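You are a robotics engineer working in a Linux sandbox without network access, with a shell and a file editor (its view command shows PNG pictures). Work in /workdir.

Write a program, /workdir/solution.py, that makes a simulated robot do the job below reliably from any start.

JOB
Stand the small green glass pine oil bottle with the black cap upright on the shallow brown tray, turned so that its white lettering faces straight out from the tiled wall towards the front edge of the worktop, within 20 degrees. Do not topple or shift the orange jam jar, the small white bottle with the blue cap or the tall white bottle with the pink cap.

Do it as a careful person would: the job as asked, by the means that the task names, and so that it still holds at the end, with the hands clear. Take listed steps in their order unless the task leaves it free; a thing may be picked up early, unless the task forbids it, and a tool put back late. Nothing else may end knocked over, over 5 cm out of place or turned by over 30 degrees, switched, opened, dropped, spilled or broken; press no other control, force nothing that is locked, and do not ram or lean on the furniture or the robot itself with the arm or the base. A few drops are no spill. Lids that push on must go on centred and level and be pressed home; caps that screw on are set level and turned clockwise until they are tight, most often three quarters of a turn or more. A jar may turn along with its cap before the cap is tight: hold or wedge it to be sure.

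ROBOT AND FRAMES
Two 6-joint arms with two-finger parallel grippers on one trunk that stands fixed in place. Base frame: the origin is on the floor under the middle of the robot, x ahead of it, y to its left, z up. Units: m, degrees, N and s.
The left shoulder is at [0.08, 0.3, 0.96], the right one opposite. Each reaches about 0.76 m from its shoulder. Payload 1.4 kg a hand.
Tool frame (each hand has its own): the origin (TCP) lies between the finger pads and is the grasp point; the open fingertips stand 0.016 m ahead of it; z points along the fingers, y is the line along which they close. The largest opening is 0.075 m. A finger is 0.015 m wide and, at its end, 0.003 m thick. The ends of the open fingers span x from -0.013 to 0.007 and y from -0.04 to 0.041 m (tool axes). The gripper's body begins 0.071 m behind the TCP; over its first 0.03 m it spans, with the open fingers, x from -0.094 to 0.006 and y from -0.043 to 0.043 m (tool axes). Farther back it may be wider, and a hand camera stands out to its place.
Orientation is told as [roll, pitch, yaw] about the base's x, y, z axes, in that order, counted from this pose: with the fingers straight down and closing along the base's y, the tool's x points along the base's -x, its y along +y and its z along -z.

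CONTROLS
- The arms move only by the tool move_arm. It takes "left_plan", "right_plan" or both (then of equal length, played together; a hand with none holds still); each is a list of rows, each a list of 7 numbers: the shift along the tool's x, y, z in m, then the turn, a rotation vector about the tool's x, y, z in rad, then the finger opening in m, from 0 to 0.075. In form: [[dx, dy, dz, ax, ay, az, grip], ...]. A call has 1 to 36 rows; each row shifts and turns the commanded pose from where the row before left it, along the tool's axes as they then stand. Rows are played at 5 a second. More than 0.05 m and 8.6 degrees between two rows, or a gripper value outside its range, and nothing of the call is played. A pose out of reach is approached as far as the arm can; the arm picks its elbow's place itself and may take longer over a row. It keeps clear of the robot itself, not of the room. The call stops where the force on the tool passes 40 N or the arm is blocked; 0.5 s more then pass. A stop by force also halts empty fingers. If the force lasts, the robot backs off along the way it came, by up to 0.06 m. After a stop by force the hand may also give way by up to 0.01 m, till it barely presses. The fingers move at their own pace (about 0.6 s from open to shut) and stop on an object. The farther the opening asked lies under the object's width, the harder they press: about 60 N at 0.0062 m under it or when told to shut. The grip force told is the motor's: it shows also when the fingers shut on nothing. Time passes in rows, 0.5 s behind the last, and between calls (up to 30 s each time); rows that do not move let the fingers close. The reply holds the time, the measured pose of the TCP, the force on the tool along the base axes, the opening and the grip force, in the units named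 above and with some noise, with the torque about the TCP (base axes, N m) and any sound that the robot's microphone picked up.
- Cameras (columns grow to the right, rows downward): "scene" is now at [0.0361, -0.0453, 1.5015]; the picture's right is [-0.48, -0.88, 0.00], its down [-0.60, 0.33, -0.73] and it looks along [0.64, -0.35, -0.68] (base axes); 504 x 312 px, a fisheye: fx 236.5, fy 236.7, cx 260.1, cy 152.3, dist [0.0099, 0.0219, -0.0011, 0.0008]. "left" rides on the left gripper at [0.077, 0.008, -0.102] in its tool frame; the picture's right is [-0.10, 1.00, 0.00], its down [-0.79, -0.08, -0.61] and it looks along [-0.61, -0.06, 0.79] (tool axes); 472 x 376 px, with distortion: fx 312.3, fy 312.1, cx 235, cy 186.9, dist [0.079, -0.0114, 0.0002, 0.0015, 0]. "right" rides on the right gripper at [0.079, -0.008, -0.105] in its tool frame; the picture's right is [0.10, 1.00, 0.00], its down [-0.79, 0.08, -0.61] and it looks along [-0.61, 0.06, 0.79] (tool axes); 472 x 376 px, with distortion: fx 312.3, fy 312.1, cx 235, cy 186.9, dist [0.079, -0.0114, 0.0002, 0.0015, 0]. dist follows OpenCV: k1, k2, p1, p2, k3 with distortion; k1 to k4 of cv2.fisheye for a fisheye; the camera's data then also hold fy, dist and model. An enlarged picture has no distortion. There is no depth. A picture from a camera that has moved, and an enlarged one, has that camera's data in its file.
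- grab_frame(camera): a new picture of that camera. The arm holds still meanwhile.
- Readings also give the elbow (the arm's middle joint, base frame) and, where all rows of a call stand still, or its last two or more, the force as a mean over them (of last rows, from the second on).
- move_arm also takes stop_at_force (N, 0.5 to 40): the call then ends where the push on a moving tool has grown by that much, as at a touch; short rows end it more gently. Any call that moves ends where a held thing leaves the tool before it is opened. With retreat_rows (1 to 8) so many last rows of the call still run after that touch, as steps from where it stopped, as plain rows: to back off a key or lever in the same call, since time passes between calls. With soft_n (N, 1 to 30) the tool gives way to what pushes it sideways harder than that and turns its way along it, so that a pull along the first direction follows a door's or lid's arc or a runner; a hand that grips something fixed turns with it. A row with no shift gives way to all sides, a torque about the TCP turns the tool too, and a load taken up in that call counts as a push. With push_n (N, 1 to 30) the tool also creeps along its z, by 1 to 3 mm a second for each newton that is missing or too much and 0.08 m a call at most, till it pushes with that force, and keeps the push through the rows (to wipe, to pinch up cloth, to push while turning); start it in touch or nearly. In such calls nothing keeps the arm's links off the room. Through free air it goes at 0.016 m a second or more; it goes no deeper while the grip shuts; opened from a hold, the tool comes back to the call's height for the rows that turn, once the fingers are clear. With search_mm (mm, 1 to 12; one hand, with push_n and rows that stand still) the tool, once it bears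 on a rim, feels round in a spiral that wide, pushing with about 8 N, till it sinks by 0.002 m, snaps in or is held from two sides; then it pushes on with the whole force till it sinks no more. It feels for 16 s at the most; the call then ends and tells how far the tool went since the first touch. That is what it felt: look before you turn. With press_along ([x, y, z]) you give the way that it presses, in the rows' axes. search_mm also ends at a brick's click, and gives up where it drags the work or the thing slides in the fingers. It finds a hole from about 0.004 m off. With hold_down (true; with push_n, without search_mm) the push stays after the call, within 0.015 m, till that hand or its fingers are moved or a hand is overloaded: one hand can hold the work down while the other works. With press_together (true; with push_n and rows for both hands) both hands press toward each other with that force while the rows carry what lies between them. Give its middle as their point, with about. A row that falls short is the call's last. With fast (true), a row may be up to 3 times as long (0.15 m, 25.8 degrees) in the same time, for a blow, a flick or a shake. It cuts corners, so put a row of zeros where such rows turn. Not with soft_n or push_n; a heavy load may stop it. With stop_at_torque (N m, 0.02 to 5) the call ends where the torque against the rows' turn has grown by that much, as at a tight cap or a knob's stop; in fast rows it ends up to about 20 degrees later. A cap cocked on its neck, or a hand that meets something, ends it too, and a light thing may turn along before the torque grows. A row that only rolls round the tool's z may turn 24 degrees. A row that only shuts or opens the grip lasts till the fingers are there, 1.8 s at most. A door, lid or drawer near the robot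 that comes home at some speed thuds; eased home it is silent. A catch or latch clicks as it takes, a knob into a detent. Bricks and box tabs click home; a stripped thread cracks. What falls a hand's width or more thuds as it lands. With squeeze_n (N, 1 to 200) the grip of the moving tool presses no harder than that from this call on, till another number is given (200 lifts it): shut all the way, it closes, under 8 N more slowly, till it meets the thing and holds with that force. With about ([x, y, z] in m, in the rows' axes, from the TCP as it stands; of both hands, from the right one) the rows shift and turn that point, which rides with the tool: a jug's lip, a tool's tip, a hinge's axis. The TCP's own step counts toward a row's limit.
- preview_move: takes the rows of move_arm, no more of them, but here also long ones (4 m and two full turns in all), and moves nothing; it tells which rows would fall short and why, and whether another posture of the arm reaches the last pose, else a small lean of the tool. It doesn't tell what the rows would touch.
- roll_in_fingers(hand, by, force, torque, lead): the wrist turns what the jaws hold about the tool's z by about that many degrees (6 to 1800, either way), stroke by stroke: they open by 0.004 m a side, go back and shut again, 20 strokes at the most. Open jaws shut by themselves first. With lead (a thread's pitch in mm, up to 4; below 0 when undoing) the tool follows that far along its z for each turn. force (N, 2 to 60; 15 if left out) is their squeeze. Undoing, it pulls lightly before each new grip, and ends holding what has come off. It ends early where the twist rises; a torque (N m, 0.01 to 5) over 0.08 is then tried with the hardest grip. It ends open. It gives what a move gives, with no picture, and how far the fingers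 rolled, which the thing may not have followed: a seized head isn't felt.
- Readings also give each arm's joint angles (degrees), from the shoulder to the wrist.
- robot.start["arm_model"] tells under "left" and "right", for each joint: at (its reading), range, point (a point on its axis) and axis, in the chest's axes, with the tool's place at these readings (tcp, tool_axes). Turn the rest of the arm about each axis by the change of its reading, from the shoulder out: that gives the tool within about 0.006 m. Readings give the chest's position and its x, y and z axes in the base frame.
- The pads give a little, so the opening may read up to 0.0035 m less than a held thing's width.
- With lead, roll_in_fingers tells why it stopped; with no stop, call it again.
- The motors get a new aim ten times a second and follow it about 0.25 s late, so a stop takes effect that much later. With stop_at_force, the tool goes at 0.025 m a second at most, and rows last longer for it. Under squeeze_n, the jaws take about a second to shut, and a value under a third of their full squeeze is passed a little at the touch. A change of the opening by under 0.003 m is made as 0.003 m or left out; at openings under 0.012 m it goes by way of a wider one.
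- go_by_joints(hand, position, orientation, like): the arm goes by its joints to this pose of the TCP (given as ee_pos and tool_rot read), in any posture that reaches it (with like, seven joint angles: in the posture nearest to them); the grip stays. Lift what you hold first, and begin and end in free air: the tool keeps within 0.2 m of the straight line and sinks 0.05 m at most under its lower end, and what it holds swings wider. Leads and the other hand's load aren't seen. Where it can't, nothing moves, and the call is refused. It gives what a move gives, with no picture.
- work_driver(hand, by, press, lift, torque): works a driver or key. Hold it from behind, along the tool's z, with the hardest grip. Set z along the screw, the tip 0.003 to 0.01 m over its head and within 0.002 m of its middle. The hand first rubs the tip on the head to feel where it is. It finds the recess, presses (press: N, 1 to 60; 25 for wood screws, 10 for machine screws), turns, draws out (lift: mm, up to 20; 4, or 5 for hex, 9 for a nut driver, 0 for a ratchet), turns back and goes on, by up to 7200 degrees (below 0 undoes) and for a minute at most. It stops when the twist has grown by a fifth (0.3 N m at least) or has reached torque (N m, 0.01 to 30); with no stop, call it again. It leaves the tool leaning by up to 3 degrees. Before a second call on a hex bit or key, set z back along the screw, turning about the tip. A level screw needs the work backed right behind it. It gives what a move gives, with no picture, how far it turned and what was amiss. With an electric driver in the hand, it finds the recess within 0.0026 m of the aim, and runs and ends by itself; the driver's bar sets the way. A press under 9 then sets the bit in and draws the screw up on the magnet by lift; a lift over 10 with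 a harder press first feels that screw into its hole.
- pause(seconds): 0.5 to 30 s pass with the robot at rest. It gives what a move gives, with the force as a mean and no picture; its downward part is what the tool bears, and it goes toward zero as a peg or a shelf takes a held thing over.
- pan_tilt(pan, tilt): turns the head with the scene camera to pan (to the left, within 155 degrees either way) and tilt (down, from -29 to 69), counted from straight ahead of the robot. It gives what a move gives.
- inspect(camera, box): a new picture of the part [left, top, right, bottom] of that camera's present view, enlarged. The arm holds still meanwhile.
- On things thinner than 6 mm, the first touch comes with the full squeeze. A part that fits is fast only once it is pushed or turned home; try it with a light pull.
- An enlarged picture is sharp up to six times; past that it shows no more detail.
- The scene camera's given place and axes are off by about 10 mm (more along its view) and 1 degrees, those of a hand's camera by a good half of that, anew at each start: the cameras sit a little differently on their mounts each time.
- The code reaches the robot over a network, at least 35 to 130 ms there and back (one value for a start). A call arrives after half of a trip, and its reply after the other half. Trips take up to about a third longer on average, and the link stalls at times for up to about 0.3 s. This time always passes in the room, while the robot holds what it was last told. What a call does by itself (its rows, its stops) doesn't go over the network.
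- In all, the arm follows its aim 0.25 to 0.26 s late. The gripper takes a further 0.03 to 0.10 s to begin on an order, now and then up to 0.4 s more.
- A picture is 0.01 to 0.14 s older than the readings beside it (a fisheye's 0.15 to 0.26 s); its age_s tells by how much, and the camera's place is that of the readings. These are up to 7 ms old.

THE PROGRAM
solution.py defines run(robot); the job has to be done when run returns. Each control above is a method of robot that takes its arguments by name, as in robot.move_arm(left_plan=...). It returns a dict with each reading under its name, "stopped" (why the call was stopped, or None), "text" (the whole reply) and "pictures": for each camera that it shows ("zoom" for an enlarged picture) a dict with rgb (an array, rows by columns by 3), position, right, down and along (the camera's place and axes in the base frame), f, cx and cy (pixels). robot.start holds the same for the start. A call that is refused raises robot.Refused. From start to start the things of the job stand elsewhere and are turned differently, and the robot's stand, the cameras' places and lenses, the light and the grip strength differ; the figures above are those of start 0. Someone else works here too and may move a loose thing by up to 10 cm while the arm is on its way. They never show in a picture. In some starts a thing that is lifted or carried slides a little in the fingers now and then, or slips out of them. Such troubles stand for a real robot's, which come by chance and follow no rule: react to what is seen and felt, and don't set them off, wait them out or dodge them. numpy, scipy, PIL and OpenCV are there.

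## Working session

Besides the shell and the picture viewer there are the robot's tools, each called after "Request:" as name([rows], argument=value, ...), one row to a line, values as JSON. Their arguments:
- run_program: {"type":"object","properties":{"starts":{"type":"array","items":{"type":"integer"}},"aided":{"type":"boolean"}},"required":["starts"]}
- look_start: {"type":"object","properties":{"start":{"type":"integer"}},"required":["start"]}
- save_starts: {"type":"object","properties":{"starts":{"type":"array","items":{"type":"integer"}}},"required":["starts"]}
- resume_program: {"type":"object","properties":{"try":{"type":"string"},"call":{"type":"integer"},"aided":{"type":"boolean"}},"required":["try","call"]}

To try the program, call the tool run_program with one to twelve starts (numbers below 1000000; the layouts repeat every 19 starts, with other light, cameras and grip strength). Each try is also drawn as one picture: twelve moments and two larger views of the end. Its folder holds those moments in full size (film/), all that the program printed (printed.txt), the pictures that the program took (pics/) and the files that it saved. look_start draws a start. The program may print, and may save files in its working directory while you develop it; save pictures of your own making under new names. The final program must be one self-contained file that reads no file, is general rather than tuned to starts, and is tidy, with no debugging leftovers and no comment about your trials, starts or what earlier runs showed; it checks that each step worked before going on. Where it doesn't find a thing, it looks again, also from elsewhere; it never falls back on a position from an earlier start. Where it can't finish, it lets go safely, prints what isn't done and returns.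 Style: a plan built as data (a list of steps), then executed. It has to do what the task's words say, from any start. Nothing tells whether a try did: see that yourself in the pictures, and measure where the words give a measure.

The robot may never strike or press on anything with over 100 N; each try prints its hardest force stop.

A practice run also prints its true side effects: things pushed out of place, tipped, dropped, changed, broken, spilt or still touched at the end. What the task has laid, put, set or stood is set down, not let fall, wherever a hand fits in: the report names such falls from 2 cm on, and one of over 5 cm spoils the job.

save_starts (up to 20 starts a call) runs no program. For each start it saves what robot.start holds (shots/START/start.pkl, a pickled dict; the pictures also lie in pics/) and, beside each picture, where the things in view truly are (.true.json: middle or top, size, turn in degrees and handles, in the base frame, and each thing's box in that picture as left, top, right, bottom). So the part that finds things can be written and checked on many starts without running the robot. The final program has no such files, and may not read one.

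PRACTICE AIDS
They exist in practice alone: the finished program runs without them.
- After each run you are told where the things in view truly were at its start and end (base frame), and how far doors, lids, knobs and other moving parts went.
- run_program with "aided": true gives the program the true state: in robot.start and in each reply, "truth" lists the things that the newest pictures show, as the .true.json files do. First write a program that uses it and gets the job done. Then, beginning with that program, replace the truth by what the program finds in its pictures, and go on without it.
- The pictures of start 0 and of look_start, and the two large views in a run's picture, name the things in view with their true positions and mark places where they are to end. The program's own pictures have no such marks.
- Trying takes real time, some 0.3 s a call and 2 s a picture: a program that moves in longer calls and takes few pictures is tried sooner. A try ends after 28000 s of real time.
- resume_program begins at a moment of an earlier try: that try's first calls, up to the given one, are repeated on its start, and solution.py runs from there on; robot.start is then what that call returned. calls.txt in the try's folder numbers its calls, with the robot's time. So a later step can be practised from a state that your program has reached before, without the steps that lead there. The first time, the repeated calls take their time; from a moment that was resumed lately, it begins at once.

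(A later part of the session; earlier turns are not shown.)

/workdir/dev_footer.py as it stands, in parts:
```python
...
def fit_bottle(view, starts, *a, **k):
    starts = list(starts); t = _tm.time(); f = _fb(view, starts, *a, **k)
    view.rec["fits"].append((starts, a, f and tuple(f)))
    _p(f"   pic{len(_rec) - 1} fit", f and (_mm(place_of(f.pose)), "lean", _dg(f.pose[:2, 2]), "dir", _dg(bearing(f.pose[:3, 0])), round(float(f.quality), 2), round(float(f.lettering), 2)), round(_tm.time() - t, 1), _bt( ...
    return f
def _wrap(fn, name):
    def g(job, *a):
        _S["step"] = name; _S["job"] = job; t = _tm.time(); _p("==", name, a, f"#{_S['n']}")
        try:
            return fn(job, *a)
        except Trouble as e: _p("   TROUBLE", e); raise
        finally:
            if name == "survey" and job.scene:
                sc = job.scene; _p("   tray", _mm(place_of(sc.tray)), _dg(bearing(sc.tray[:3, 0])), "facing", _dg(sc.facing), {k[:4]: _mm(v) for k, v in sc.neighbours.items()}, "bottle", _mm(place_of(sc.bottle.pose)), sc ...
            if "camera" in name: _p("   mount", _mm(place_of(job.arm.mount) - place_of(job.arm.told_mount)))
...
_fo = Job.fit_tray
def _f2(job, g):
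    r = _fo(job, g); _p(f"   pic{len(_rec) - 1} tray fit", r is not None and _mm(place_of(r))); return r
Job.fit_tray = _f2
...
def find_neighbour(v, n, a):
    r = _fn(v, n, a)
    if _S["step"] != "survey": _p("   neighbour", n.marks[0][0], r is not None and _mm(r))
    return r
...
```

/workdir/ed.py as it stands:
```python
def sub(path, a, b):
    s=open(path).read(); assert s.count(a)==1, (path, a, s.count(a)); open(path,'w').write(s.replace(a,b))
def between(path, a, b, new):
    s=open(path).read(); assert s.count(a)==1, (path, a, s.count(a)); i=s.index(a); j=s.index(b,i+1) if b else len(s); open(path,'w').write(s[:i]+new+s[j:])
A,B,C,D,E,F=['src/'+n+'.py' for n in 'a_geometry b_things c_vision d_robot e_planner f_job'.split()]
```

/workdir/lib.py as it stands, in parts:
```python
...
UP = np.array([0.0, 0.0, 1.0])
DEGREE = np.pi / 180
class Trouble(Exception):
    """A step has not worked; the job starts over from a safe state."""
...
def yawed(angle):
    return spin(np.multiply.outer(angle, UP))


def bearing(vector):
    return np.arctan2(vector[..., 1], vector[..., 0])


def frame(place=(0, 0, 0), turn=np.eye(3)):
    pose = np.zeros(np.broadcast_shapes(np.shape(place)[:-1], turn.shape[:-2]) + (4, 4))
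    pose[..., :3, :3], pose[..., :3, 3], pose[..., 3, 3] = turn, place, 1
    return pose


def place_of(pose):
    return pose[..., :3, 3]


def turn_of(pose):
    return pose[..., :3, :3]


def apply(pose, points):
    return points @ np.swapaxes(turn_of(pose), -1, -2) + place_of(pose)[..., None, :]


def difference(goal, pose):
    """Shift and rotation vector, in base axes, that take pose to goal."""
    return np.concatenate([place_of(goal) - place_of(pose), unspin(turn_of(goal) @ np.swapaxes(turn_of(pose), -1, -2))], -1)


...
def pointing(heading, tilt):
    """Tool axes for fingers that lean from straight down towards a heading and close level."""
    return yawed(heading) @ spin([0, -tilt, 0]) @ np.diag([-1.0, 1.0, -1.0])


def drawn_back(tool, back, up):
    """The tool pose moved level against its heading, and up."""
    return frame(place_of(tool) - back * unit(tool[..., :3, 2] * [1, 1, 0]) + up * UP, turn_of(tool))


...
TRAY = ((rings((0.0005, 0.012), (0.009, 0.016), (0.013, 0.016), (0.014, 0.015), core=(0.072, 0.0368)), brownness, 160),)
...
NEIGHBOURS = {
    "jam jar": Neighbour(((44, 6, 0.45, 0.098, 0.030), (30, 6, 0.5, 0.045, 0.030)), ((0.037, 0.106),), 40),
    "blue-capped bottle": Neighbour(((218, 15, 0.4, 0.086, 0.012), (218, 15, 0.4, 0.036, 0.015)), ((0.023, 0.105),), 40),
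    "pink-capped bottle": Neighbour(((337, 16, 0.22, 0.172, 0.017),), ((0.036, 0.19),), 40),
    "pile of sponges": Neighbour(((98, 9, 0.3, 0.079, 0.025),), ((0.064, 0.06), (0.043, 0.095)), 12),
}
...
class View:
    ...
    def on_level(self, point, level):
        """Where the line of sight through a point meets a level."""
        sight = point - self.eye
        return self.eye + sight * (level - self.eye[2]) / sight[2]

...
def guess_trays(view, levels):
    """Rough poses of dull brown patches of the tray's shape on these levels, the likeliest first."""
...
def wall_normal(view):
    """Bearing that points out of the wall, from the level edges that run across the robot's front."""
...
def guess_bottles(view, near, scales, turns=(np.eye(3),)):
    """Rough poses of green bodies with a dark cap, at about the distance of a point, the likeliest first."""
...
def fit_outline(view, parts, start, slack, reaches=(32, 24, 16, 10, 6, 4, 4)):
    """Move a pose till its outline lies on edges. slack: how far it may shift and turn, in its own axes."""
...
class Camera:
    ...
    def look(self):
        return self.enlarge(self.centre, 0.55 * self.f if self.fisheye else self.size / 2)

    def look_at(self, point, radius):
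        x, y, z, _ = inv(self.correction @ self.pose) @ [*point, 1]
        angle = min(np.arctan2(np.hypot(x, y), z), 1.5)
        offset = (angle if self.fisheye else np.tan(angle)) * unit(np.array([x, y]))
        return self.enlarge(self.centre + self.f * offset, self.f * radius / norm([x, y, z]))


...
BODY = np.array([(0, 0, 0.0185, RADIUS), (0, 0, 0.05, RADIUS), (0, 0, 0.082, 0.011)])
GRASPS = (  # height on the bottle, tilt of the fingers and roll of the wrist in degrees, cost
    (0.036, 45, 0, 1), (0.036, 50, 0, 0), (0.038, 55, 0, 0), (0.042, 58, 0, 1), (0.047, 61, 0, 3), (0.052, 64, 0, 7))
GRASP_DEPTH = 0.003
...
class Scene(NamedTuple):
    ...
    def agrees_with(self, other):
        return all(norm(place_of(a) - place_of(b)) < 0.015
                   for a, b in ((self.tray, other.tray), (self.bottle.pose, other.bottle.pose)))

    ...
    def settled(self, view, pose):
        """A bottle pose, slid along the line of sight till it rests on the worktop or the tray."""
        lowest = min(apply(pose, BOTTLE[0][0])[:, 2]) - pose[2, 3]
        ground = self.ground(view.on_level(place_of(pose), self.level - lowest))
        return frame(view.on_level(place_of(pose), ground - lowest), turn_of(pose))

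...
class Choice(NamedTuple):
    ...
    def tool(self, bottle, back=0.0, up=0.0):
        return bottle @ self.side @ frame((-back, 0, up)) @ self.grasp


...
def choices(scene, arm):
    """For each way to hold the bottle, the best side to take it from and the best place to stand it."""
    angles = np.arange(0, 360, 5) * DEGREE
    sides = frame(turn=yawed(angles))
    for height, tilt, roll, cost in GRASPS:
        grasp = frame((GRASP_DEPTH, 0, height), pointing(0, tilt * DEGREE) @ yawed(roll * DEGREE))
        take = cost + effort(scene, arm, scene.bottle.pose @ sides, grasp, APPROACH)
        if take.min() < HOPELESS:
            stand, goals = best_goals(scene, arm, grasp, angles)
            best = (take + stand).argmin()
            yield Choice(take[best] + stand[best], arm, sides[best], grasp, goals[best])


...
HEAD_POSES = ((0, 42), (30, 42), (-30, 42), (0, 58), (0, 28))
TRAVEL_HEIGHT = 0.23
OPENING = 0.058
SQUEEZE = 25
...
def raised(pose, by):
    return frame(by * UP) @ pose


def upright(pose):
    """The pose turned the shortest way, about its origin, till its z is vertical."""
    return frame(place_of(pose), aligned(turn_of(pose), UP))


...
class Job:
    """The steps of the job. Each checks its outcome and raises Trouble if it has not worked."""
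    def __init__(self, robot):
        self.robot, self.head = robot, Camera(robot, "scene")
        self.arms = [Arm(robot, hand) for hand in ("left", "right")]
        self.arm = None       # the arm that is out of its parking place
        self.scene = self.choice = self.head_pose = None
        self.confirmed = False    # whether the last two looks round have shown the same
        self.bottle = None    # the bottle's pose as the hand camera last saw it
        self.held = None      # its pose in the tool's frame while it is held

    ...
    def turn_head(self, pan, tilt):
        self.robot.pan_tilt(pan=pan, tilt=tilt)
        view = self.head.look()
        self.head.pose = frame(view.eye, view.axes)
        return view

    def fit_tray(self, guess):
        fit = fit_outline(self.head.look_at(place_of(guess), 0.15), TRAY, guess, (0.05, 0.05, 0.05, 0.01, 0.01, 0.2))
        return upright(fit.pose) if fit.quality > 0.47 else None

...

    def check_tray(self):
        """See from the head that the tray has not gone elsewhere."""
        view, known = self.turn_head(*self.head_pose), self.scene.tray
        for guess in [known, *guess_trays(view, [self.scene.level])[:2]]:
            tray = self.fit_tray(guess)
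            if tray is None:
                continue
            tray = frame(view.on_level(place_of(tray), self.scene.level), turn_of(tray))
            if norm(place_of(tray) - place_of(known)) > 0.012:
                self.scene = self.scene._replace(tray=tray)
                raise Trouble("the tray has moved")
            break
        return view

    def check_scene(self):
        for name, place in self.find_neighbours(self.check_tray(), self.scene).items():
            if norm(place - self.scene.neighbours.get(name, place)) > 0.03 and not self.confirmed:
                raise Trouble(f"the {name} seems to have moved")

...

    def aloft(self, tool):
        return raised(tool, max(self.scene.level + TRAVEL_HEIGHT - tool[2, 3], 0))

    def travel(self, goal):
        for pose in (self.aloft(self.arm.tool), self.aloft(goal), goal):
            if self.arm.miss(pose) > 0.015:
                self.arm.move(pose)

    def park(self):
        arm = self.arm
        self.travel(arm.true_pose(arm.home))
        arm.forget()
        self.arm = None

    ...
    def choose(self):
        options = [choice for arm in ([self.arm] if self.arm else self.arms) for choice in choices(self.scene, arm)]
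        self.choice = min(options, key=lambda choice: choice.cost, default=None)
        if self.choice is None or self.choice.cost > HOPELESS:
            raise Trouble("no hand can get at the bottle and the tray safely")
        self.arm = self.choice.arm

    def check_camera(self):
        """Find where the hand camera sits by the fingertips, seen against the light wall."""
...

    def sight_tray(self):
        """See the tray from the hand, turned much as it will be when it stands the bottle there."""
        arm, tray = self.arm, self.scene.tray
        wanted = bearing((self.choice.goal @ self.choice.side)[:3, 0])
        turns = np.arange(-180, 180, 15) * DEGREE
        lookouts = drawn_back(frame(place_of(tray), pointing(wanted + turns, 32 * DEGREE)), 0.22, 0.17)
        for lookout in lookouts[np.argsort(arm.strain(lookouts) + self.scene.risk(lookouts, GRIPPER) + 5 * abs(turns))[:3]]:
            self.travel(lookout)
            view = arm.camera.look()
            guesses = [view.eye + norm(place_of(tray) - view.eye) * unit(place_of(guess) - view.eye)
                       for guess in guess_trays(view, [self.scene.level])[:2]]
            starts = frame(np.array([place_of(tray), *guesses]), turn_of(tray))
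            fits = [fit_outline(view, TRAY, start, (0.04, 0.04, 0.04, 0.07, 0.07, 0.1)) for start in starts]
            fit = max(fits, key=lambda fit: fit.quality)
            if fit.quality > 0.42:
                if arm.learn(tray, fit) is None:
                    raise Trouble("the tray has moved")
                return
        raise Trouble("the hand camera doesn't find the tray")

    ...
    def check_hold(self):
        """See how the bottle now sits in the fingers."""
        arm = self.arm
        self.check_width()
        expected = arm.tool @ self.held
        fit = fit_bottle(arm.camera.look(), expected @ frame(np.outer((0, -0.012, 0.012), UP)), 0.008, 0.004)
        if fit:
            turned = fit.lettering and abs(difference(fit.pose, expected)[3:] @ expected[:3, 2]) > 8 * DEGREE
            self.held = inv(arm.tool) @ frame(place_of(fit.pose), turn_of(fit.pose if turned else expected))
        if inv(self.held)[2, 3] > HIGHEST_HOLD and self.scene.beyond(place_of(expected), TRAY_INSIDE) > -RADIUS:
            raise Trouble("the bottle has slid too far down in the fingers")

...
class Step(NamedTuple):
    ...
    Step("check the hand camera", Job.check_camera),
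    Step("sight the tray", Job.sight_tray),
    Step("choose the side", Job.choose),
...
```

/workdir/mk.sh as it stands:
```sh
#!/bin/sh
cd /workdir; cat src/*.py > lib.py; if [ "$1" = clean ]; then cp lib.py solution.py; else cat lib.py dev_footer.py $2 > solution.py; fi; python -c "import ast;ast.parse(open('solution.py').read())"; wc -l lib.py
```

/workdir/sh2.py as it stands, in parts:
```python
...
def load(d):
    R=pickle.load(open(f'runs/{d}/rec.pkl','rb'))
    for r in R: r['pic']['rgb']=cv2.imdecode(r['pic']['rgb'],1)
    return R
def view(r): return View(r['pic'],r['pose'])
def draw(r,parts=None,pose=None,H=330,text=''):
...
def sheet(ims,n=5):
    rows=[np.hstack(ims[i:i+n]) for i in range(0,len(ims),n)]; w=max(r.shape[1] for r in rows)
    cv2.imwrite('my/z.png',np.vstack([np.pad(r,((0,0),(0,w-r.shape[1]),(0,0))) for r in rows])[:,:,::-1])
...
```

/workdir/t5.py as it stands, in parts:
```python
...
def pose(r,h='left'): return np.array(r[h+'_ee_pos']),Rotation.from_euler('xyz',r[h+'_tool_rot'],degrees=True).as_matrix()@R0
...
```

```bash
cd /workdir && cp -r src my/src_018 && python - <<'E'
from ed import *
between(F,"    def fit_tray(self, guess):","    def check_tray(self):",'''    def fit_tray(self, camera, guess):
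        lean = 0.01 if camera is self.head else 0.07
        fit = fit_outline(camera.look_at(place_of(guess), 0.15), TRAY, guess, (0.05, 0.05, 0.05, lean, lean, 0.2))
        return upright(fit.pose) if fit.quality > 0.47 else None

    def find_tray(self, camera, view):
        for guess in guess_trays(view, self.levels)[:3]:
            tray = self.fit_tray(camera, guess)
            if tray is not None:
                return tray
        return None

    def find_bottle(self, camera, view):
        scene, lean = self.scene, 0.02 if camera is self.head else 0.07
        for guess in guess_bottles(view, place_of(scene.tray), np.geomspace(0.6, 1.6, 8))[:4]:
            middle = view.on_level(apply(guess, 0.03 * UP)[0], scene.level + 0.03)
            close = camera.look_at(middle + 0.01 * UP, 0.1)
            fit = fit_bottle(close, guess_bottles(close, middle, (0.92, 1, 1.08))[:1], 0.05, lean)
            if fit and abs(fit.pose[2, 3] - scene.level) < 0.05:
                return fit._replace(pose=scene.settled(close, upright(fit.pose)))
        return None

    def find_neighbours(self, view):
        places = {name: find_neighbour(view, looks, place_of(self.scene.tray)) for name, looks in NEIGHBOURS.items()}
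        return {name: place for name, place in places.items() if place is not None}

    def take_in(self, camera, view):
        """Add to the scene what a view shows of the things that are still missing."""
        if self.scene is None:
            tray = self.find_tray(camera, view)
            if tray is None:
                return
            self.scene, self.levels = Scene(tray, wall_normal(view), {}), [tray[2, 3]]
        self.scene = self.scene._replace(bottle=self.scene.bottle or self.find_bottle(camera, view),
                                         neighbours=self.find_neighbours(view) | self.scene.neighbours)

    def missing(self):
        return "tray" if self.scene is None else "bottle" if self.scene.bottle is None else None

    def search(self, arm):
        """Look over the worktop from a raised hand, first towards the middle."""
        self.arm = arm
        if self.scene:
            self.check_camera()
            self.sight_tray(bearing(place_of(self.scene.tray) - arm.pivots[0]))
        place = place_of(arm.home_tool) + [0.1, 0, 0]
        for heading in np.sign(place[1]) * np.array([-60, -25, 10]) * DEGREE:
            self.travel(self.aloft(frame(place, pointing(heading, 15 * DEGREE))))
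            self.take_in(arm.camera, arm.camera.look())
            if not self.missing():
                break
        self.park()

    def survey(self):
        """Find the things afresh: from the head, and from the hands what the head doesn't see."""
        before, self.scene = None if self.missing() else self.scene, None
        for head_pose in HEAD_POSES:
            if self.scene is None:
                self.head_pose = head_pose
            self.take_in(self.head, self.turn_head(*head_pose))
            if not self.missing() and len(self.scene.neighbours) == len(NEIGHBOURS):
                break
        for arm in self.free_arms():
            if self.missing():
                self.search(arm)
        if self.missing():
            raise Trouble(f"the {self.missing()} is not to be seen")
        self.confirmed = before is not None and self.scene.agrees_with(before)
        self.bottle = self.scene.bottle.pose

''')
sub(F,"            tray = self.fit_tray(guess)\n            if tray is None:\n                continue\n            tray = frame(view","            tray = self.fit_tray(self.head, guess)\n            if tray is None:\n                continue\n            tray = frame(view")
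sub(F,"self.find_neighbours(self.check_tray(), self.scene)","self.find_neighbours(self.check_tray())")
sub(F,"        self.scene = self.choice = self.head_pose = None\n","        self.scene = self.choice = self.head_pose = None\n        self.levels = WORKTOP_LEVELS\n")
sub(F,"TRAVEL_HEIGHT = 0.23\n","WORKTOP_LEVELS = np.arange(0.7, 1.15, 0.04)\nTRAVEL_HEIGHT = 0.23\n")
sub(F,'''    def aloft(self, tool):
        return raised(tool, max(self.scene.level + TRAVEL_HEIGHT - tool[2, 3], 0))
''','''    def free_arms(self):
        return [self.arm] if self.arm else self.arms

    def aloft(self, tool):
        level = self.scene.level if self.scene else self.arm.home_tool[2, 3] - 0.1
        return raised(tool, max(level + TRAVEL_HEIGHT - tool[2, 3], 0))
''')
sub(F,"for arm in ([self.arm] if self.arm else self.arms) for choice","for arm in self.free_arms() for choice")
sub(F,'''    def sight_tray(self):
        """See the tray from the hand, turned much as it will be when it stands the bottle there."""
        arm, tray = self.arm, self.scene.tray
        wanted = bearing((self.choice.goal @ self.choice.side)[:3, 0])
        turns = np.arange(-180, 180, 15) * DEGREE
        lookouts = drawn_back(frame(place_of(tray), pointing(wanted + turns, 32 * DEGREE)), 0.22, 0.17)
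''','''    def sight_goal(self):
        """See the tray from the hand, turned much as it will be when it stands the bottle there."""
        self.sight_tray(bearing((self.choice.goal @ self.choice.side)[:3, 0]))

    def sight_tray(self, heading):
        """Correct the arm's readings by the tray, seen from the hand along about this heading."""
        arm, tray = self.arm, self.scene.tray
        turns = np.arange(-180, 180, 15) * DEGREE
        lookouts = drawn_back(frame(place_of(tray), pointing(heading + turns, 32 * DEGREE)), 0.22, 0.17)
''')
sub(F,'Step("sight the tray", Job.sight_tray)','Step("sight the tray", Job.sight_goal)')
between(F,"        fit = fit_bottle(arm.camera.look(), expected @","        if inv(self.held)[2, 3]",'''        starts = expected @ frame(np.outer((0, -0.012, 0.012), UP))
        fit = fit_bottle(arm.camera.look(), starts, 0.008, 0.004) or fit_bottle(arm.camera.look(), starts, 0.015, 0.15)
        if fit is None:
            raise Trouble("the bottle doesn't show between the fingers")
        turned = norm(difference(fit.pose, expected)[3:]) > 8 * DEGREE
        self.held = inv(arm.tool) @ frame(place_of(fit.pose), turn_of(fit.pose if turned else expected))
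''')
sub(E,'''GRASPS = (  # height on the bottle, tilt of the fingers and roll of the wrist in degrees, cost
    (0.036, 45, 0, 1), (0.036, 50, 0, 0), (0.038, 55, 0, 0), (0.042, 58, 0, 1), (0.047, 61, 0, 3), (0.052, 64, 0, 7))''','''GRASPS = (  # height on the bottle, tilt of the fingers in degrees, cost
    (0.036, 45, 1), (0.036, 50, 0), (0.038, 55, 0), (0.042, 58, 1), (0.047, 61, 3), (0.052, 64, 7))''')
sub(E,"for height, tilt, roll, cost in GRASPS:","for height, tilt, cost in GRASPS:")
sub(E,"pointing(0, tilt * DEGREE) @ yawed(roll * DEGREE))","pointing(0, tilt * DEGREE))")
sub('dev_footer.py','''def _f2(job, g):
    r = _fo(job, g)''','''def _f2(job, cam, g):
    r = _fo(job, cam, g)''')
sub('dev_footer.py','if name == "survey" and job.scene:','if name == "survey" and not job.missing():')
E
cat > x_hide.py <<'E'
# dev: the head is blind to the bottle (mode 0), or to the tray too (mode 1), till the bottle has been carried
_fbo, _fto, _carry = Job.find_bottle, Job.find_tray, Job.lift
_H = dict(on=True)
def _mode(job): return int(abs(job.robot.start["pictures"]["scene"]["position"][0]) * 1e4) % 3
Job.find_bottle = lambda job, cam, v: None if cam is job.head and _H["on"] else _fbo(job, cam, v)
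Job.find_tray = lambda job, cam, v: None if cam is job.head and _H["on"] and _mode(job) == 1 else _fto(job, cam, v)
_lg = Job.let_go
def _lg2(job): _H["on"] = False; _lg(job)
PLAN = [s._replace(action=_wrap(_lg2, s.name)) if s.name == "let go" else s for s in PLAN]
ROUNDS = 2
E
./mk.sh dev x_hide.py; python - <<'E'
import pickle,glob
for d in sorted(glob.glob('/workdir/shots/*/start.pkl'),key=lambda d:int(d.split('/')[-2]))[:20]:
    s=pickle.load(open(d,'rb')); print(d.split('/')[-2], int(abs(s["pictures"]["scene"]["position"][0])*1e4)%3,end='; ')
E
```

```text
1137 lib.py
0 1; 1 2; 2 2; 3 0; 4 2; 5 0; 6 1; 7 1; 8 1; 9 0; 10 0; 11 1; 12 1; 13 2; 14 2; 15 2; 16 0; 17 2; 18 1; 
```

Request:
run_program(starts=[0,3,5,6], aided=true)

```text
start 0: the program ran to its end; ended at 245 s after 153 calls; force stops 0; side effects: none; picture: runs/019_start0/film.png
truly, at the start (base frame, m): pine oil bottle middle [0.68, 0.15, 0.959], turned -40.0 degrees; finds tray middle [0.52, -0.04, 0.921], turned -90.0 degrees; ink remover bottle middle [0.54, -0.1, 0.968], turned -90.0 degrees; preserve jar middle [0.69, -0.08, 0.966], turned 12.0 degrees; silk wash bottle middle [0.551, -0.32, 1.005], turned 79.0 degrees; scouring sponge middle [0.628, 0.249, 0.987]; sponge middle [0.625, 0.24, 0.928]; dish cloth middle [0.641, 0.249, 0.953], its own corners [[0.64, 0.297, 0.946], [0.634, 0.291, 0.947], [0.569, 0.276, 0.941], [0.585, 0.281, 0.95]], 38% lying open; room light switch middle [0.245, -0.79, 1.174], turned to 10.0 degrees (shut -10.0, open 10.0); lid middle [0.68, 0.15, 0.997], turned -40.0 degrees; second filling valve middle [0.408, -0.672, 1.368], turned to -0.0 degrees (shut 0.0, open 90.0)
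truly, at the end (base frame, m): pine oil bottle middle [0.668, 0.151, 0.959], turned -40.0 degrees; finds tray middle [0.52, -0.04, 0.921], turned -90.0 degrees; ink remover bottle middle [0.54, -0.1, 0.968], turned -90.0 degrees; preserve jar middle [0.69, -0.08, 0.966], turned 12.0 degrees; silk wash bottle middle [0.551, -0.32, 1.005], turned 79.0 degrees; scouring sponge middle [0.628, 0.249, 0.987]; sponge middle [0.625, 0.24, 0.928]; dish cloth middle [0.641, 0.249, 0.953], its own corners [[0.64, 0.297, 0.946], [0.634, 0.291, 0.947], [0.569, 0.276, 0.941], [0.585, 0.281, 0.95]], 38% lying open; lid middle [0.668, 0.151, 0.997], turned -40.0 degrees; second filling valve middle [0.408, -0.672, 1.368], turned to -0.0 degrees (shut 0.0, open 90.0)
truly, parts that move: room light switch turns from -10 (shut) to 10 (open) degrees: 10 at the start, 10 to 10 on the way, 10 at the end; second filling valve turns from 0 (shut) to 90 (open) degrees: -0 at the start, -0 to -0 on the way, -0 at the end; tap spout turns from -37 (shut) to 20 (open) degrees: -37 at the start, -37 to -37 on the way, -37 at the end; cold tap turns from 0 (shut) to 90 (open) degrees: 0 at the start, 0 to 0 on the way, 0 at the end; hot tap turns from 0 (shut) to 90 (open) degrees: -0 at the start, -0 to -0 on the way, -0 at the end; first filling valve turns from 0 (shut) to 90 (open) degrees: -0 at the start, -0 to -0 on the way, -0 at the end; freshener button slides from 0 (shut) to 4 (open) mm: -0 at the start, -0 to -0 on the way, -0 at the end
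Could not see that nothing has moved: the tray has moved.
Could not look round: the tray is not to be seen.
Could not look round: the tray is not to be seen.
Not done: could not look round: the tray is not to be seen.

start 3: the program ran to its end; ended at 309 s after 206 calls; force stops 0; side effects: pine oil tipped; picture: runs/019_start3/film.png
truly, at the start (base frame, m): pine oil bottle middle [0.68, 0.15, 0.959], turned -40.0 degrees; finds tray middle [0.52, -0.04, 0.921], turned -90.0 degrees; ink remover bottle middle [0.54, -0.1, 0.968], turned -90.0 degrees; preserve jar middle [0.682, -0.048, 0.966], turned 117.0 degrees; silk wash bottle middle [0.571, -0.24, 1.005], turned 38.0 degrees; scouring sponge middle [0.628, 0.249, 0.987]; sponge middle [0.625, 0.24, 0.928]; dish cloth middle [0.641, 0.249, 0.953], its own corners [[0.64, 0.297, 0.946], [0.634, 0.291, 0.947], [0.569, 0.276, 0.941], [0.585, 0.281, 0.95]], 38% lying open; room light switch middle [0.245, -0.79, 1.174], turned to 10.0 degrees (shut -10.0, open 10.0); lid middle [0.68, 0.15, 0.997], turned -40.0 degrees; second filling valve middle [0.408, -0.672, 1.368], turned to -0.0 degrees (shut 0.0, open 90.0)
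truly, at the end (base frame, m): pine oil bottle middle [0.551, 0.117, 0.932], turned -97.0 degrees; finds tray middle [0.52, -0.04, 0.921], turned -90.0 degrees; ink remover bottle middle [0.54, -0.1, 0.968], turned -90.0 degrees; preserve jar middle [0.682, -0.048, 0.966], turned 117.0 degrees; silk wash bottle middle [0.571, -0.24, 1.005], turned 38.0 degrees; lid middle [0.512, 0.121, 0.932], turned -97.0 degrees; scouring sponge middle [0.628, 0.249, 0.987]; sponge middle [0.625, 0.24, 0.928]; dish cloth middle [0.641, 0.249, 0.953], its own corners [[0.64, 0.297, 0.946], [0.634, 0.291, 0.947], [0.569, 0.276, 0.941], [0.585, 0.281, 0.95]], 38% lying open; second filling valve middle [0.408, -0.672, 1.368], turned to -0.0 degrees (shut 0.0, open 90.0)
truly, parts that move: room light switch turns from -10 (shut) to 10 (open) degrees: 10 at the start, 10 to 10 on the way, 10 at the end; second filling valve turns from 0 (shut) to 90 (open) degrees: -0 at the start, -0 to -0 on the way, -0 at the end; tap spout turns from -37 (shut) to 20 (open) degrees: -37 at the start, -37 to -37 on the way, -37 at the end; cold tap turns from 0 (shut) to 90 (open) degrees: 0 at the start, 0 to 0 on the way, 0 at the end; hot tap turns from 0 (shut) to 90 (open) degrees: -0 at the start, -0 to -0 on the way, -0 at the end; first filling valve turns from 0 (shut) to 90 (open) degrees: -0 at the start, -0 to -0 on the way, -0 at the end; freshener button slides from 0 (shut) to 4 (open) mm: -0 at the start, -0 to -0 on the way, -0 at the end
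Could not carry the bottle over the tray and turn it: the bottle has slid too far down in the fingers.
Could not carry the bottle over the tray and turn it: the left arm was stopped: stopped in row 8 (left hand): the held thing left the tool; the commanded pose is now the measured one.
Could not look round: the bottle is not to be seen.
Not done: could not look round: the bottle is not to be seen.

start 5: the program ran to its end; ended at 126 s after 84 calls; force stops 0; side effects: none; picture: runs/019_start5/film.png
truly, at the start (base frame, m): pine oil bottle middle [0.68, 0.15, 0.959], turned -40.0 degrees; finds tray middle [0.52, -0.04, 0.921], turned -90.0 degrees; ink remover bottle middle [0.54, -0.1, 0.968], turned -90.0 degrees; preserve jar middle [0.683, -0.144, 0.966], turned 75.0 degrees; silk wash bottle middle [0.566, -0.321, 1.005], turned -158.0 degrees; scouring sponge middle [0.628, 0.249, 0.987]; sponge middle [0.625, 0.24, 0.928]; dish cloth middle [0.641, 0.249, 0.953], its own corners [[0.64, 0.297, 0.946], [0.634, 0.291, 0.947], [0.569, 0.276, 0.941], [0.585, 0.281, 0.95]], 38% lying open
truly, at the end (base frame, m): pine oil bottle middle [0.521, -0.033, 0.963], turned -92.0 degrees; finds tray middle [0.52, -0.04, 0.921], turned -90.0 degrees; ink remover bottle middle [0.54, -0.1, 0.968], turned -90.0 degrees; preserve jar middle [0.683, -0.144, 0.966], turned 75.0 degrees; silk wash bottle middle [0.566, -0.321, 1.005], turned -158.0 degrees; scouring sponge middle [0.628, 0.249, 0.987]; sponge middle [0.625, 0.24, 0.928]; dish cloth middle [0.641, 0.249, 0.953], its own corners [[0.64, 0.297, 0.946], [0.634, 0.291, 0.947], [0.569, 0.276, 0.941], [0.585, 0.281, 0.95]], 38% lying open; room light switch middle [0.245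, -0.79, 1.174], turned to 10.0 degrees (shut -10.0, open 10.0); lid middle [0.521, -0.033, 1.001], turned -92.0 degrees; second filling valve middle [0.408, -0.672, 1.368], turned to -0.0 degrees (shut 0.0, open 90.0)
truly, parts that move: second filling valve turns from 0 (shut) to 90 (open) degrees: -0 at the start, -0 to -0 on the way, -0 at the end; tap spout turns from -37 (shut) to 20 (open) degrees: -37 at the start, -37 to -37 on the way, -37 at the end; cold tap turns from 0 (shut) to 90 (open) degrees: 0 at the start, 0 to 0 on the way, 0 at the end; hot tap turns from 0 (shut) to 90 (open) degrees: -0 at the start, -0 to -0 on the way, -0 at the end; room light switch turns from -10 (shut) to 10 (open) degrees: 10 at the start, 10 to 10 on the way, 10 at the end
Done: the bottle stands on the tray with its lettering facing out from the wall.

start 6: the program ran to its end; ended at 213 s after 134 calls; force stops 0; side effects: none; picture: runs/019_start6/film.png
truly, at the start (base frame, m): pine oil bottle middle [0.68, 0.15, 0.959], turned -40.0 degrees; finds tray middle [0.52, -0.04, 0.921], turned -90.0 degrees; ink remover bottle middle [0.54, -0.1, 0.968], turned -90.0 degrees; preserve jar middle [0.708, -0.127, 0.966], turned -159.0 degrees; silk wash bottle middle [0.581, -0.239, 1.005], turned 126.0 degrees; scouring sponge middle [0.628, 0.249, 0.987]; sponge middle [0.625, 0.24, 0.928]; dish cloth middle [0.641, 0.249, 0.953], its own corners [[0.64, 0.297, 0.946], [0.634, 0.291, 0.947], [0.569, 0.276, 0.941], [0.585, 0.281, 0.95]], 38% lying open; lid middle [0.68, 0.15, 0.997], turned -40.0 degrees
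truly, at the end (base frame, m): pine oil bottle middle [0.68, 0.15, 0.959], turned -40.0 degrees; finds tray middle [0.52, -0.04, 0.921], turned -90.0 degrees; ink remover bottle middle [0.54, -0.1, 0.968], turned -90.0 degrees; preserve jar middle [0.708, -0.127, 0.966], turned -159.0 degrees; silk wash bottle middle [0.581, -0.239, 1.005], turned 126.0 degrees; scouring sponge middle [0.628, 0.249, 0.987]; sponge middle [0.625, 0.24, 0.928]; dish cloth middle [0.641, 0.249, 0.953], its own corners [[0.64, 0.297, 0.946], [0.634, 0.291, 0.947], [0.569, 0.276, 0.941], [0.585, 0.281, 0.95]], 38% lying open; lid middle [0.68, 0.15, 0.997], turned -40.0 degrees; second filling valve middle [0.408, -0.672, 1.368], turned to -0.0 degrees (shut 0.0, open 90.0)
truly, parts that move: second filling valve turns from 0 (shut) to 90 (open) degrees: -0 at the start, -0 to -0 on the way, -0 at the end; tap spout turns from -37 (shut) to 20 (open) degrees: -37 at the start, -37 to -37 on the way, -37 at the end; cold tap turns from 0 (shut) to 90 (open) degrees: 0 at the start, 0 to 0 on the way, 0 at the end; freshener button slides from 0 (shut) to 4 (open) mm: -0 at the start, -0 to -0 on the way, -0 at the end
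Could not look round: the tray is not to be seen.
Could not look round: the tray is not to be seen.
Could not look round: the tray is not to be seen.
Not done: could not look round: the tray is not to be seen.
```

```bash
cd /workdir && grep -n "" runs/019_start3/log.txt | awk -F: '/== grip/{c++} c>=1' | sed -E 's/ sag \[[^]]*\]//; s/ aim \[[^]]*\] read \[[^]]*\]//; s/ q \[[^]]*\]//' | grep -v "tray fit\|neighbour\|learn" | cut -c1-170 | awk '/== survey/{s=1; print} /== grip/{s=0} !s' | head -90
```

```text
59:== grip () #51
60:   pic21 fit ([699, 144, 919], 'lean', [-0.1, -0.1], 'dir', -132.0, 0.56, 0.66) 0.5 B [680, 151, 959] yaw -40.0 tilt 0
61:   held tcp [5, 0, 54] turn [0.0, -0.1, 0.2] foot 1 w 0.0357
62:== lift () #54
63:   #55 t84.5 mv [684, 147, 998] err [-2, 4, -10] [0.8, 1.5, 0.1] w 0.0353 B [660, 157, 980] yaw -43.0 tilt 2 F [7.1, -1.8, -1.4]
64:   #56 t86.0 mv [685, 142, 1007] err [-1, -1, -1] [-0.1, -0.1, -0.2] w 0.0353 B [662, 152, 989] yaw -43.0 tilt 4 F [4.0, -0.3, -1.6]
65:   pic22 fit ([684, 141, 950], 'lean', [-0.2, 0.2], 'dir', -134.2, 0.6, 0.78) 0.5 B [662, 152, 989] yaw -43.0 tilt 4
66:   held tcp [1, 1, 57] turn [0.1, -0.0, 8.2] foot 31 w 0.0353
67:== see that nothing has moved () #57
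73:== carry the bottle over the tray and turn it () #60
74:   #61 t90.8 mv [651, 106, 1008] err [0, 1, 0] [0.0, 0.3, 0.2] w 0.0353 B [627, 117, 986] yaw -52.0 tilt 7 F [6.6, -2.3, -0.1]
75:   pic25 fit ([646, 107, 945], 'lean', [0.2, 0.1], 'dir', -147.6, 0.45, 0.8) 0.5 B [627, 117, 986] yaw -52.0 tilt 7
76:   held tcp [5, 1, 63] turn [0.1, -0.0, 8.2] foot 27 w 0.0353
77:   TROUBLE the bottle has slid too far down in the fingers
78:== recover () #62
79:   #63 t92.9 mv [652, 106, 1005] err [0, 0, 1] [-0.2, -0.3, 0.1] w 0.0353 B [628, 117, 983] yaw -52.0 tilt 7 F [2.5, 0.0, 2.1]
80:   #64 t94.5 mv [651, 107, 1003] err [0, 0, 2] [-0.0, 0.0, 0.0] w 0.0353 B [627, 117, 981] yaw -52.0 tilt 7 F [2.4, -0.5, 1.0]
81:   #65 t96.1 mv [651, 106, 1001] err [0, 0, 2] [-0.0, -0.2, 0.0] w 0.0353 B [627, 117, 980] yaw -52.0 tilt 7 F [2.0, -0.9, 0.6]
82:   #66 t97.7 mv [651, 107, 997] err [0, 0, 0] [-0.1, -0.1, -0.1] w 0.0353 B [627, 117, 976] yaw -52.0 tilt 8 F [0.9, -0.3, 1.0]
83:   #67 t99.3 mv [651, 106, 997] err [0, -1, 4] [-0.1, -0.3, 0.0] w 0.0353 B [628, 116, 976] yaw -52.0 tilt 8 F [0.6, 0.2, 0.8]
84:   #68 t100.9 mv [651, 106, 992] err [-1, 0, -1] [-0.0, 0.1, -0.1] w 0.0353 B [627, 116, 971] yaw -52.0 tilt 8 F [0.6, 0.3, 0.3]
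85:   #69 t102.5 mv [651, 106, 987] err [0, 0, -1] [0.0, -0.0, 0.1] w 0.0353 B [627, 116, 966] yaw -52.0 tilt 8 F [1.1, 0.1, 0.1]
86:   #70 t104.2 mv [651, 106, 984] err [0, 0, 1] [-0.0, -0.1, -0.1] w 0.0353 B [627, 116, 963] yaw -52.0 tilt 8 F [0.8, 0.3, 2.3]
87:   #71 t105.8 mv [651, 106, 981] err [0, 0, 1] [-0.1, -0.2, 0.0] w 0.0353 B [628, 116, 960] yaw -52.0 tilt 8 F [-1.5, 0.5, 0.5]
88:   #72 t107.3 mv [653, 105, 981] err [2, -1, 4] [-0.3, -0.8, 0.0] w 0.0353 B [629, 115, 960] yaw -52.0 tilt 9 F [0.0, 1.2, 1.9]
89:   #73 t108.9 mv [653, 105, 981] err [0, 0, 4] [-0.0, -0.1, 0.0] w 0.0353 B [630, 115, 960] yaw -52.0 tilt 9 F [-0.9, -0.1, 2.1]
90:   #75 t112.9 mv [598, 115, 1014] err [3, -1, -2] [0.0, -0.5, -0.2] w 0.0583 B [642, 113, 959] yaw -54.0 tilt 0 F [4.5, -0.5, -0.3]
91:   #76 t115.3 mv [596, 116, 1150] err [-2, 2, 1] [0.0, 0.2, 0.2] w 0.0583 B [642, 113, 959] yaw -54.0 tilt 0 F [-4.1, 1.5, -4.4]
92:   #77 t119.9 mv [332, 301, 1095] err [5, 0, -53] [-0.1, -19.2, -0.9] w 0.0583 B [642, 113, 959] yaw -54.0 tilt 0 F [2.1, -1.4, 2.3]
93:   #78 t122.0 mv [328, 302, 1030] err [1, 0, -12] [-0.4, -2.9, 0.3] w 0.0583 B [642, 113, 959] yaw -54.0 tilt 0 F [0.0, 0.1, 2.0]
94:== survey () #78
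147:== grip () #123
148:   pic45 fit ([663, 103, 920], 'lean', [-0.1, 0.1], 'dir', -143.9, 0.5, 0.79) 0.4 B [641, 110, 959] yaw -55.0 tilt 0
149:   held tcp [2, 1, 37] turn [0.2, 0.2, -0.2] foot 1 w 0.0353
150:== lift () #126
151:   #127 t200.5 mv [640, 113, 977] err [-3, 2, -13] [0.7, 1.9, 0.1] w 0.0353 B [617, 120, 978] yaw -55.0 tilt 2 F [5.9, -2.7, -0.5]
152:   #128 t202.1 mv [643, 111, 989] err [1, 0, -2] [0.2, 0.4, 0.1] w 0.0353 B [620, 119, 990] yaw -55.0 tilt 1 F [0.6, -0.2, -3.6]
153:   pic46 fit ([641, 110, 952], 'lean', [0.3, -0.2], 'dir', -143.9, 0.5, 0.81) 0.5 B [620, 119, 990] yaw -55.0 tilt 1
154:   held tcp [2, 1, 37] turn [0.2, 0.2, -0.2] foot 33 w 0.0353
155:== see that nothing has moved () #129
161:== carry the bottle over the tray and turn it () #132
162:   !! stopped in row 8 (left hand): the held thing left the tool; the commanded pose is now the measured one []
163:   #133 t207.5 mv [617, 77, 1000] err [4, 0, 11] [-0.7, -1.8, 0.0] w 0.0077 B [551, 117, 932] yaw -97.0 tilt 90 F [-3.1, 0.6, -2.0]
164:   TROUBLE the left arm was stopped: stopped in row 8 (left hand): the held thing left the tool; the commanded pose is now the measured one
165:== recover () #133
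166:   #135 t211.7 mv [562, 99, 1033] err [1, 1, -1] [0.1, -0.1, -0.1] w 0.0573 B [551, 117, 932] yaw -97.0 tilt 90 F [4.3, -1.5, 1.4]
167:   #136 t213.9 mv [561, 100, 1150] err [-1, 1, 1] [0.0, 0.1, 0.1] w 0.0573 B [551, 117, 932] yaw -97.0 tilt 90 F [-1.9, 0.1, -1.3]
168:   #137 t218.1 mv [332, 306, 1095] err [6, 2, -54] [-0.1, -19.4, -0.7] w 0.0573 B [551, 117, 932] yaw -97.0 tilt 90 F [2.5, -1.0, 1.5]
169:   #138 t220.4 mv [326, 303, 1029] err [1, -1, -12] [-0.2, -2.9, -0.0] w 0.0573 B [551, 117, 932] yaw -97.0 tilt 90 F [-0.5, 0.9, 0.7]
170:== survey () #138
```

```bash
cd /workdir && grep -v " mv " runs/019_start6/log.txt | head -14 | cut -c1-150; python - <<'E'
from sh2 import *
R=load('019_start6'); print([(i,r['cam'][0]) for i,r in enumerate(R[:22])])
ims=[draw(R[k],H=260,text=f"{k} {R[k]['cam']}") for k in range(5,15)]
sheet(ims)
import pickle; s=pickle.load(open('shots/0/start.pkl','rb')); print(s['arm_model']['left']['range'], s['arm_model']['right']['range'])
E
```

```text
== survey () #0
   pic6 tray fit False
   pic7 tray fit False
   pic9 tray fit False
   pic13 tray fit False
   TROUBLE the tray is not to be seen
== recover () #44
== survey () #44
   pic21 tray fit False
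   pic22 tray fit False
   pic23 tray fit False
   pic25 tray fit False
   pic28 tray fit False
   pic30 tray fit False
[(0, 's'), (1, 's'), (2, 's'), (3, 's'), (4, 's'), (5, 'l'), (6, 'l'), (7, 'l'), (8, 'l'), (9, 'l'), (10, 'l'), (11, 'r'), (12, 'r'), (13, 'r'), (14, 'r'), (15, 's'), (16, 's'), (17, 's'), (18, 's'), (19, 's'), (20, 'l'), (21, 'l')]
[[-148.0, 173.0], [-88.0, 118.0], [0.0, 0.0], [2.0, 175.0], [-88.0, 88.0], [2.0, 178.0], [-118.0, 118.0]] [[-148.0, 173.0], [-88.0, 118.0], [0.0, 0.0], [2.0, 175.0], [-88.0, 88.0], [2.0, 178.0], [-118.0, 118.0]]
```

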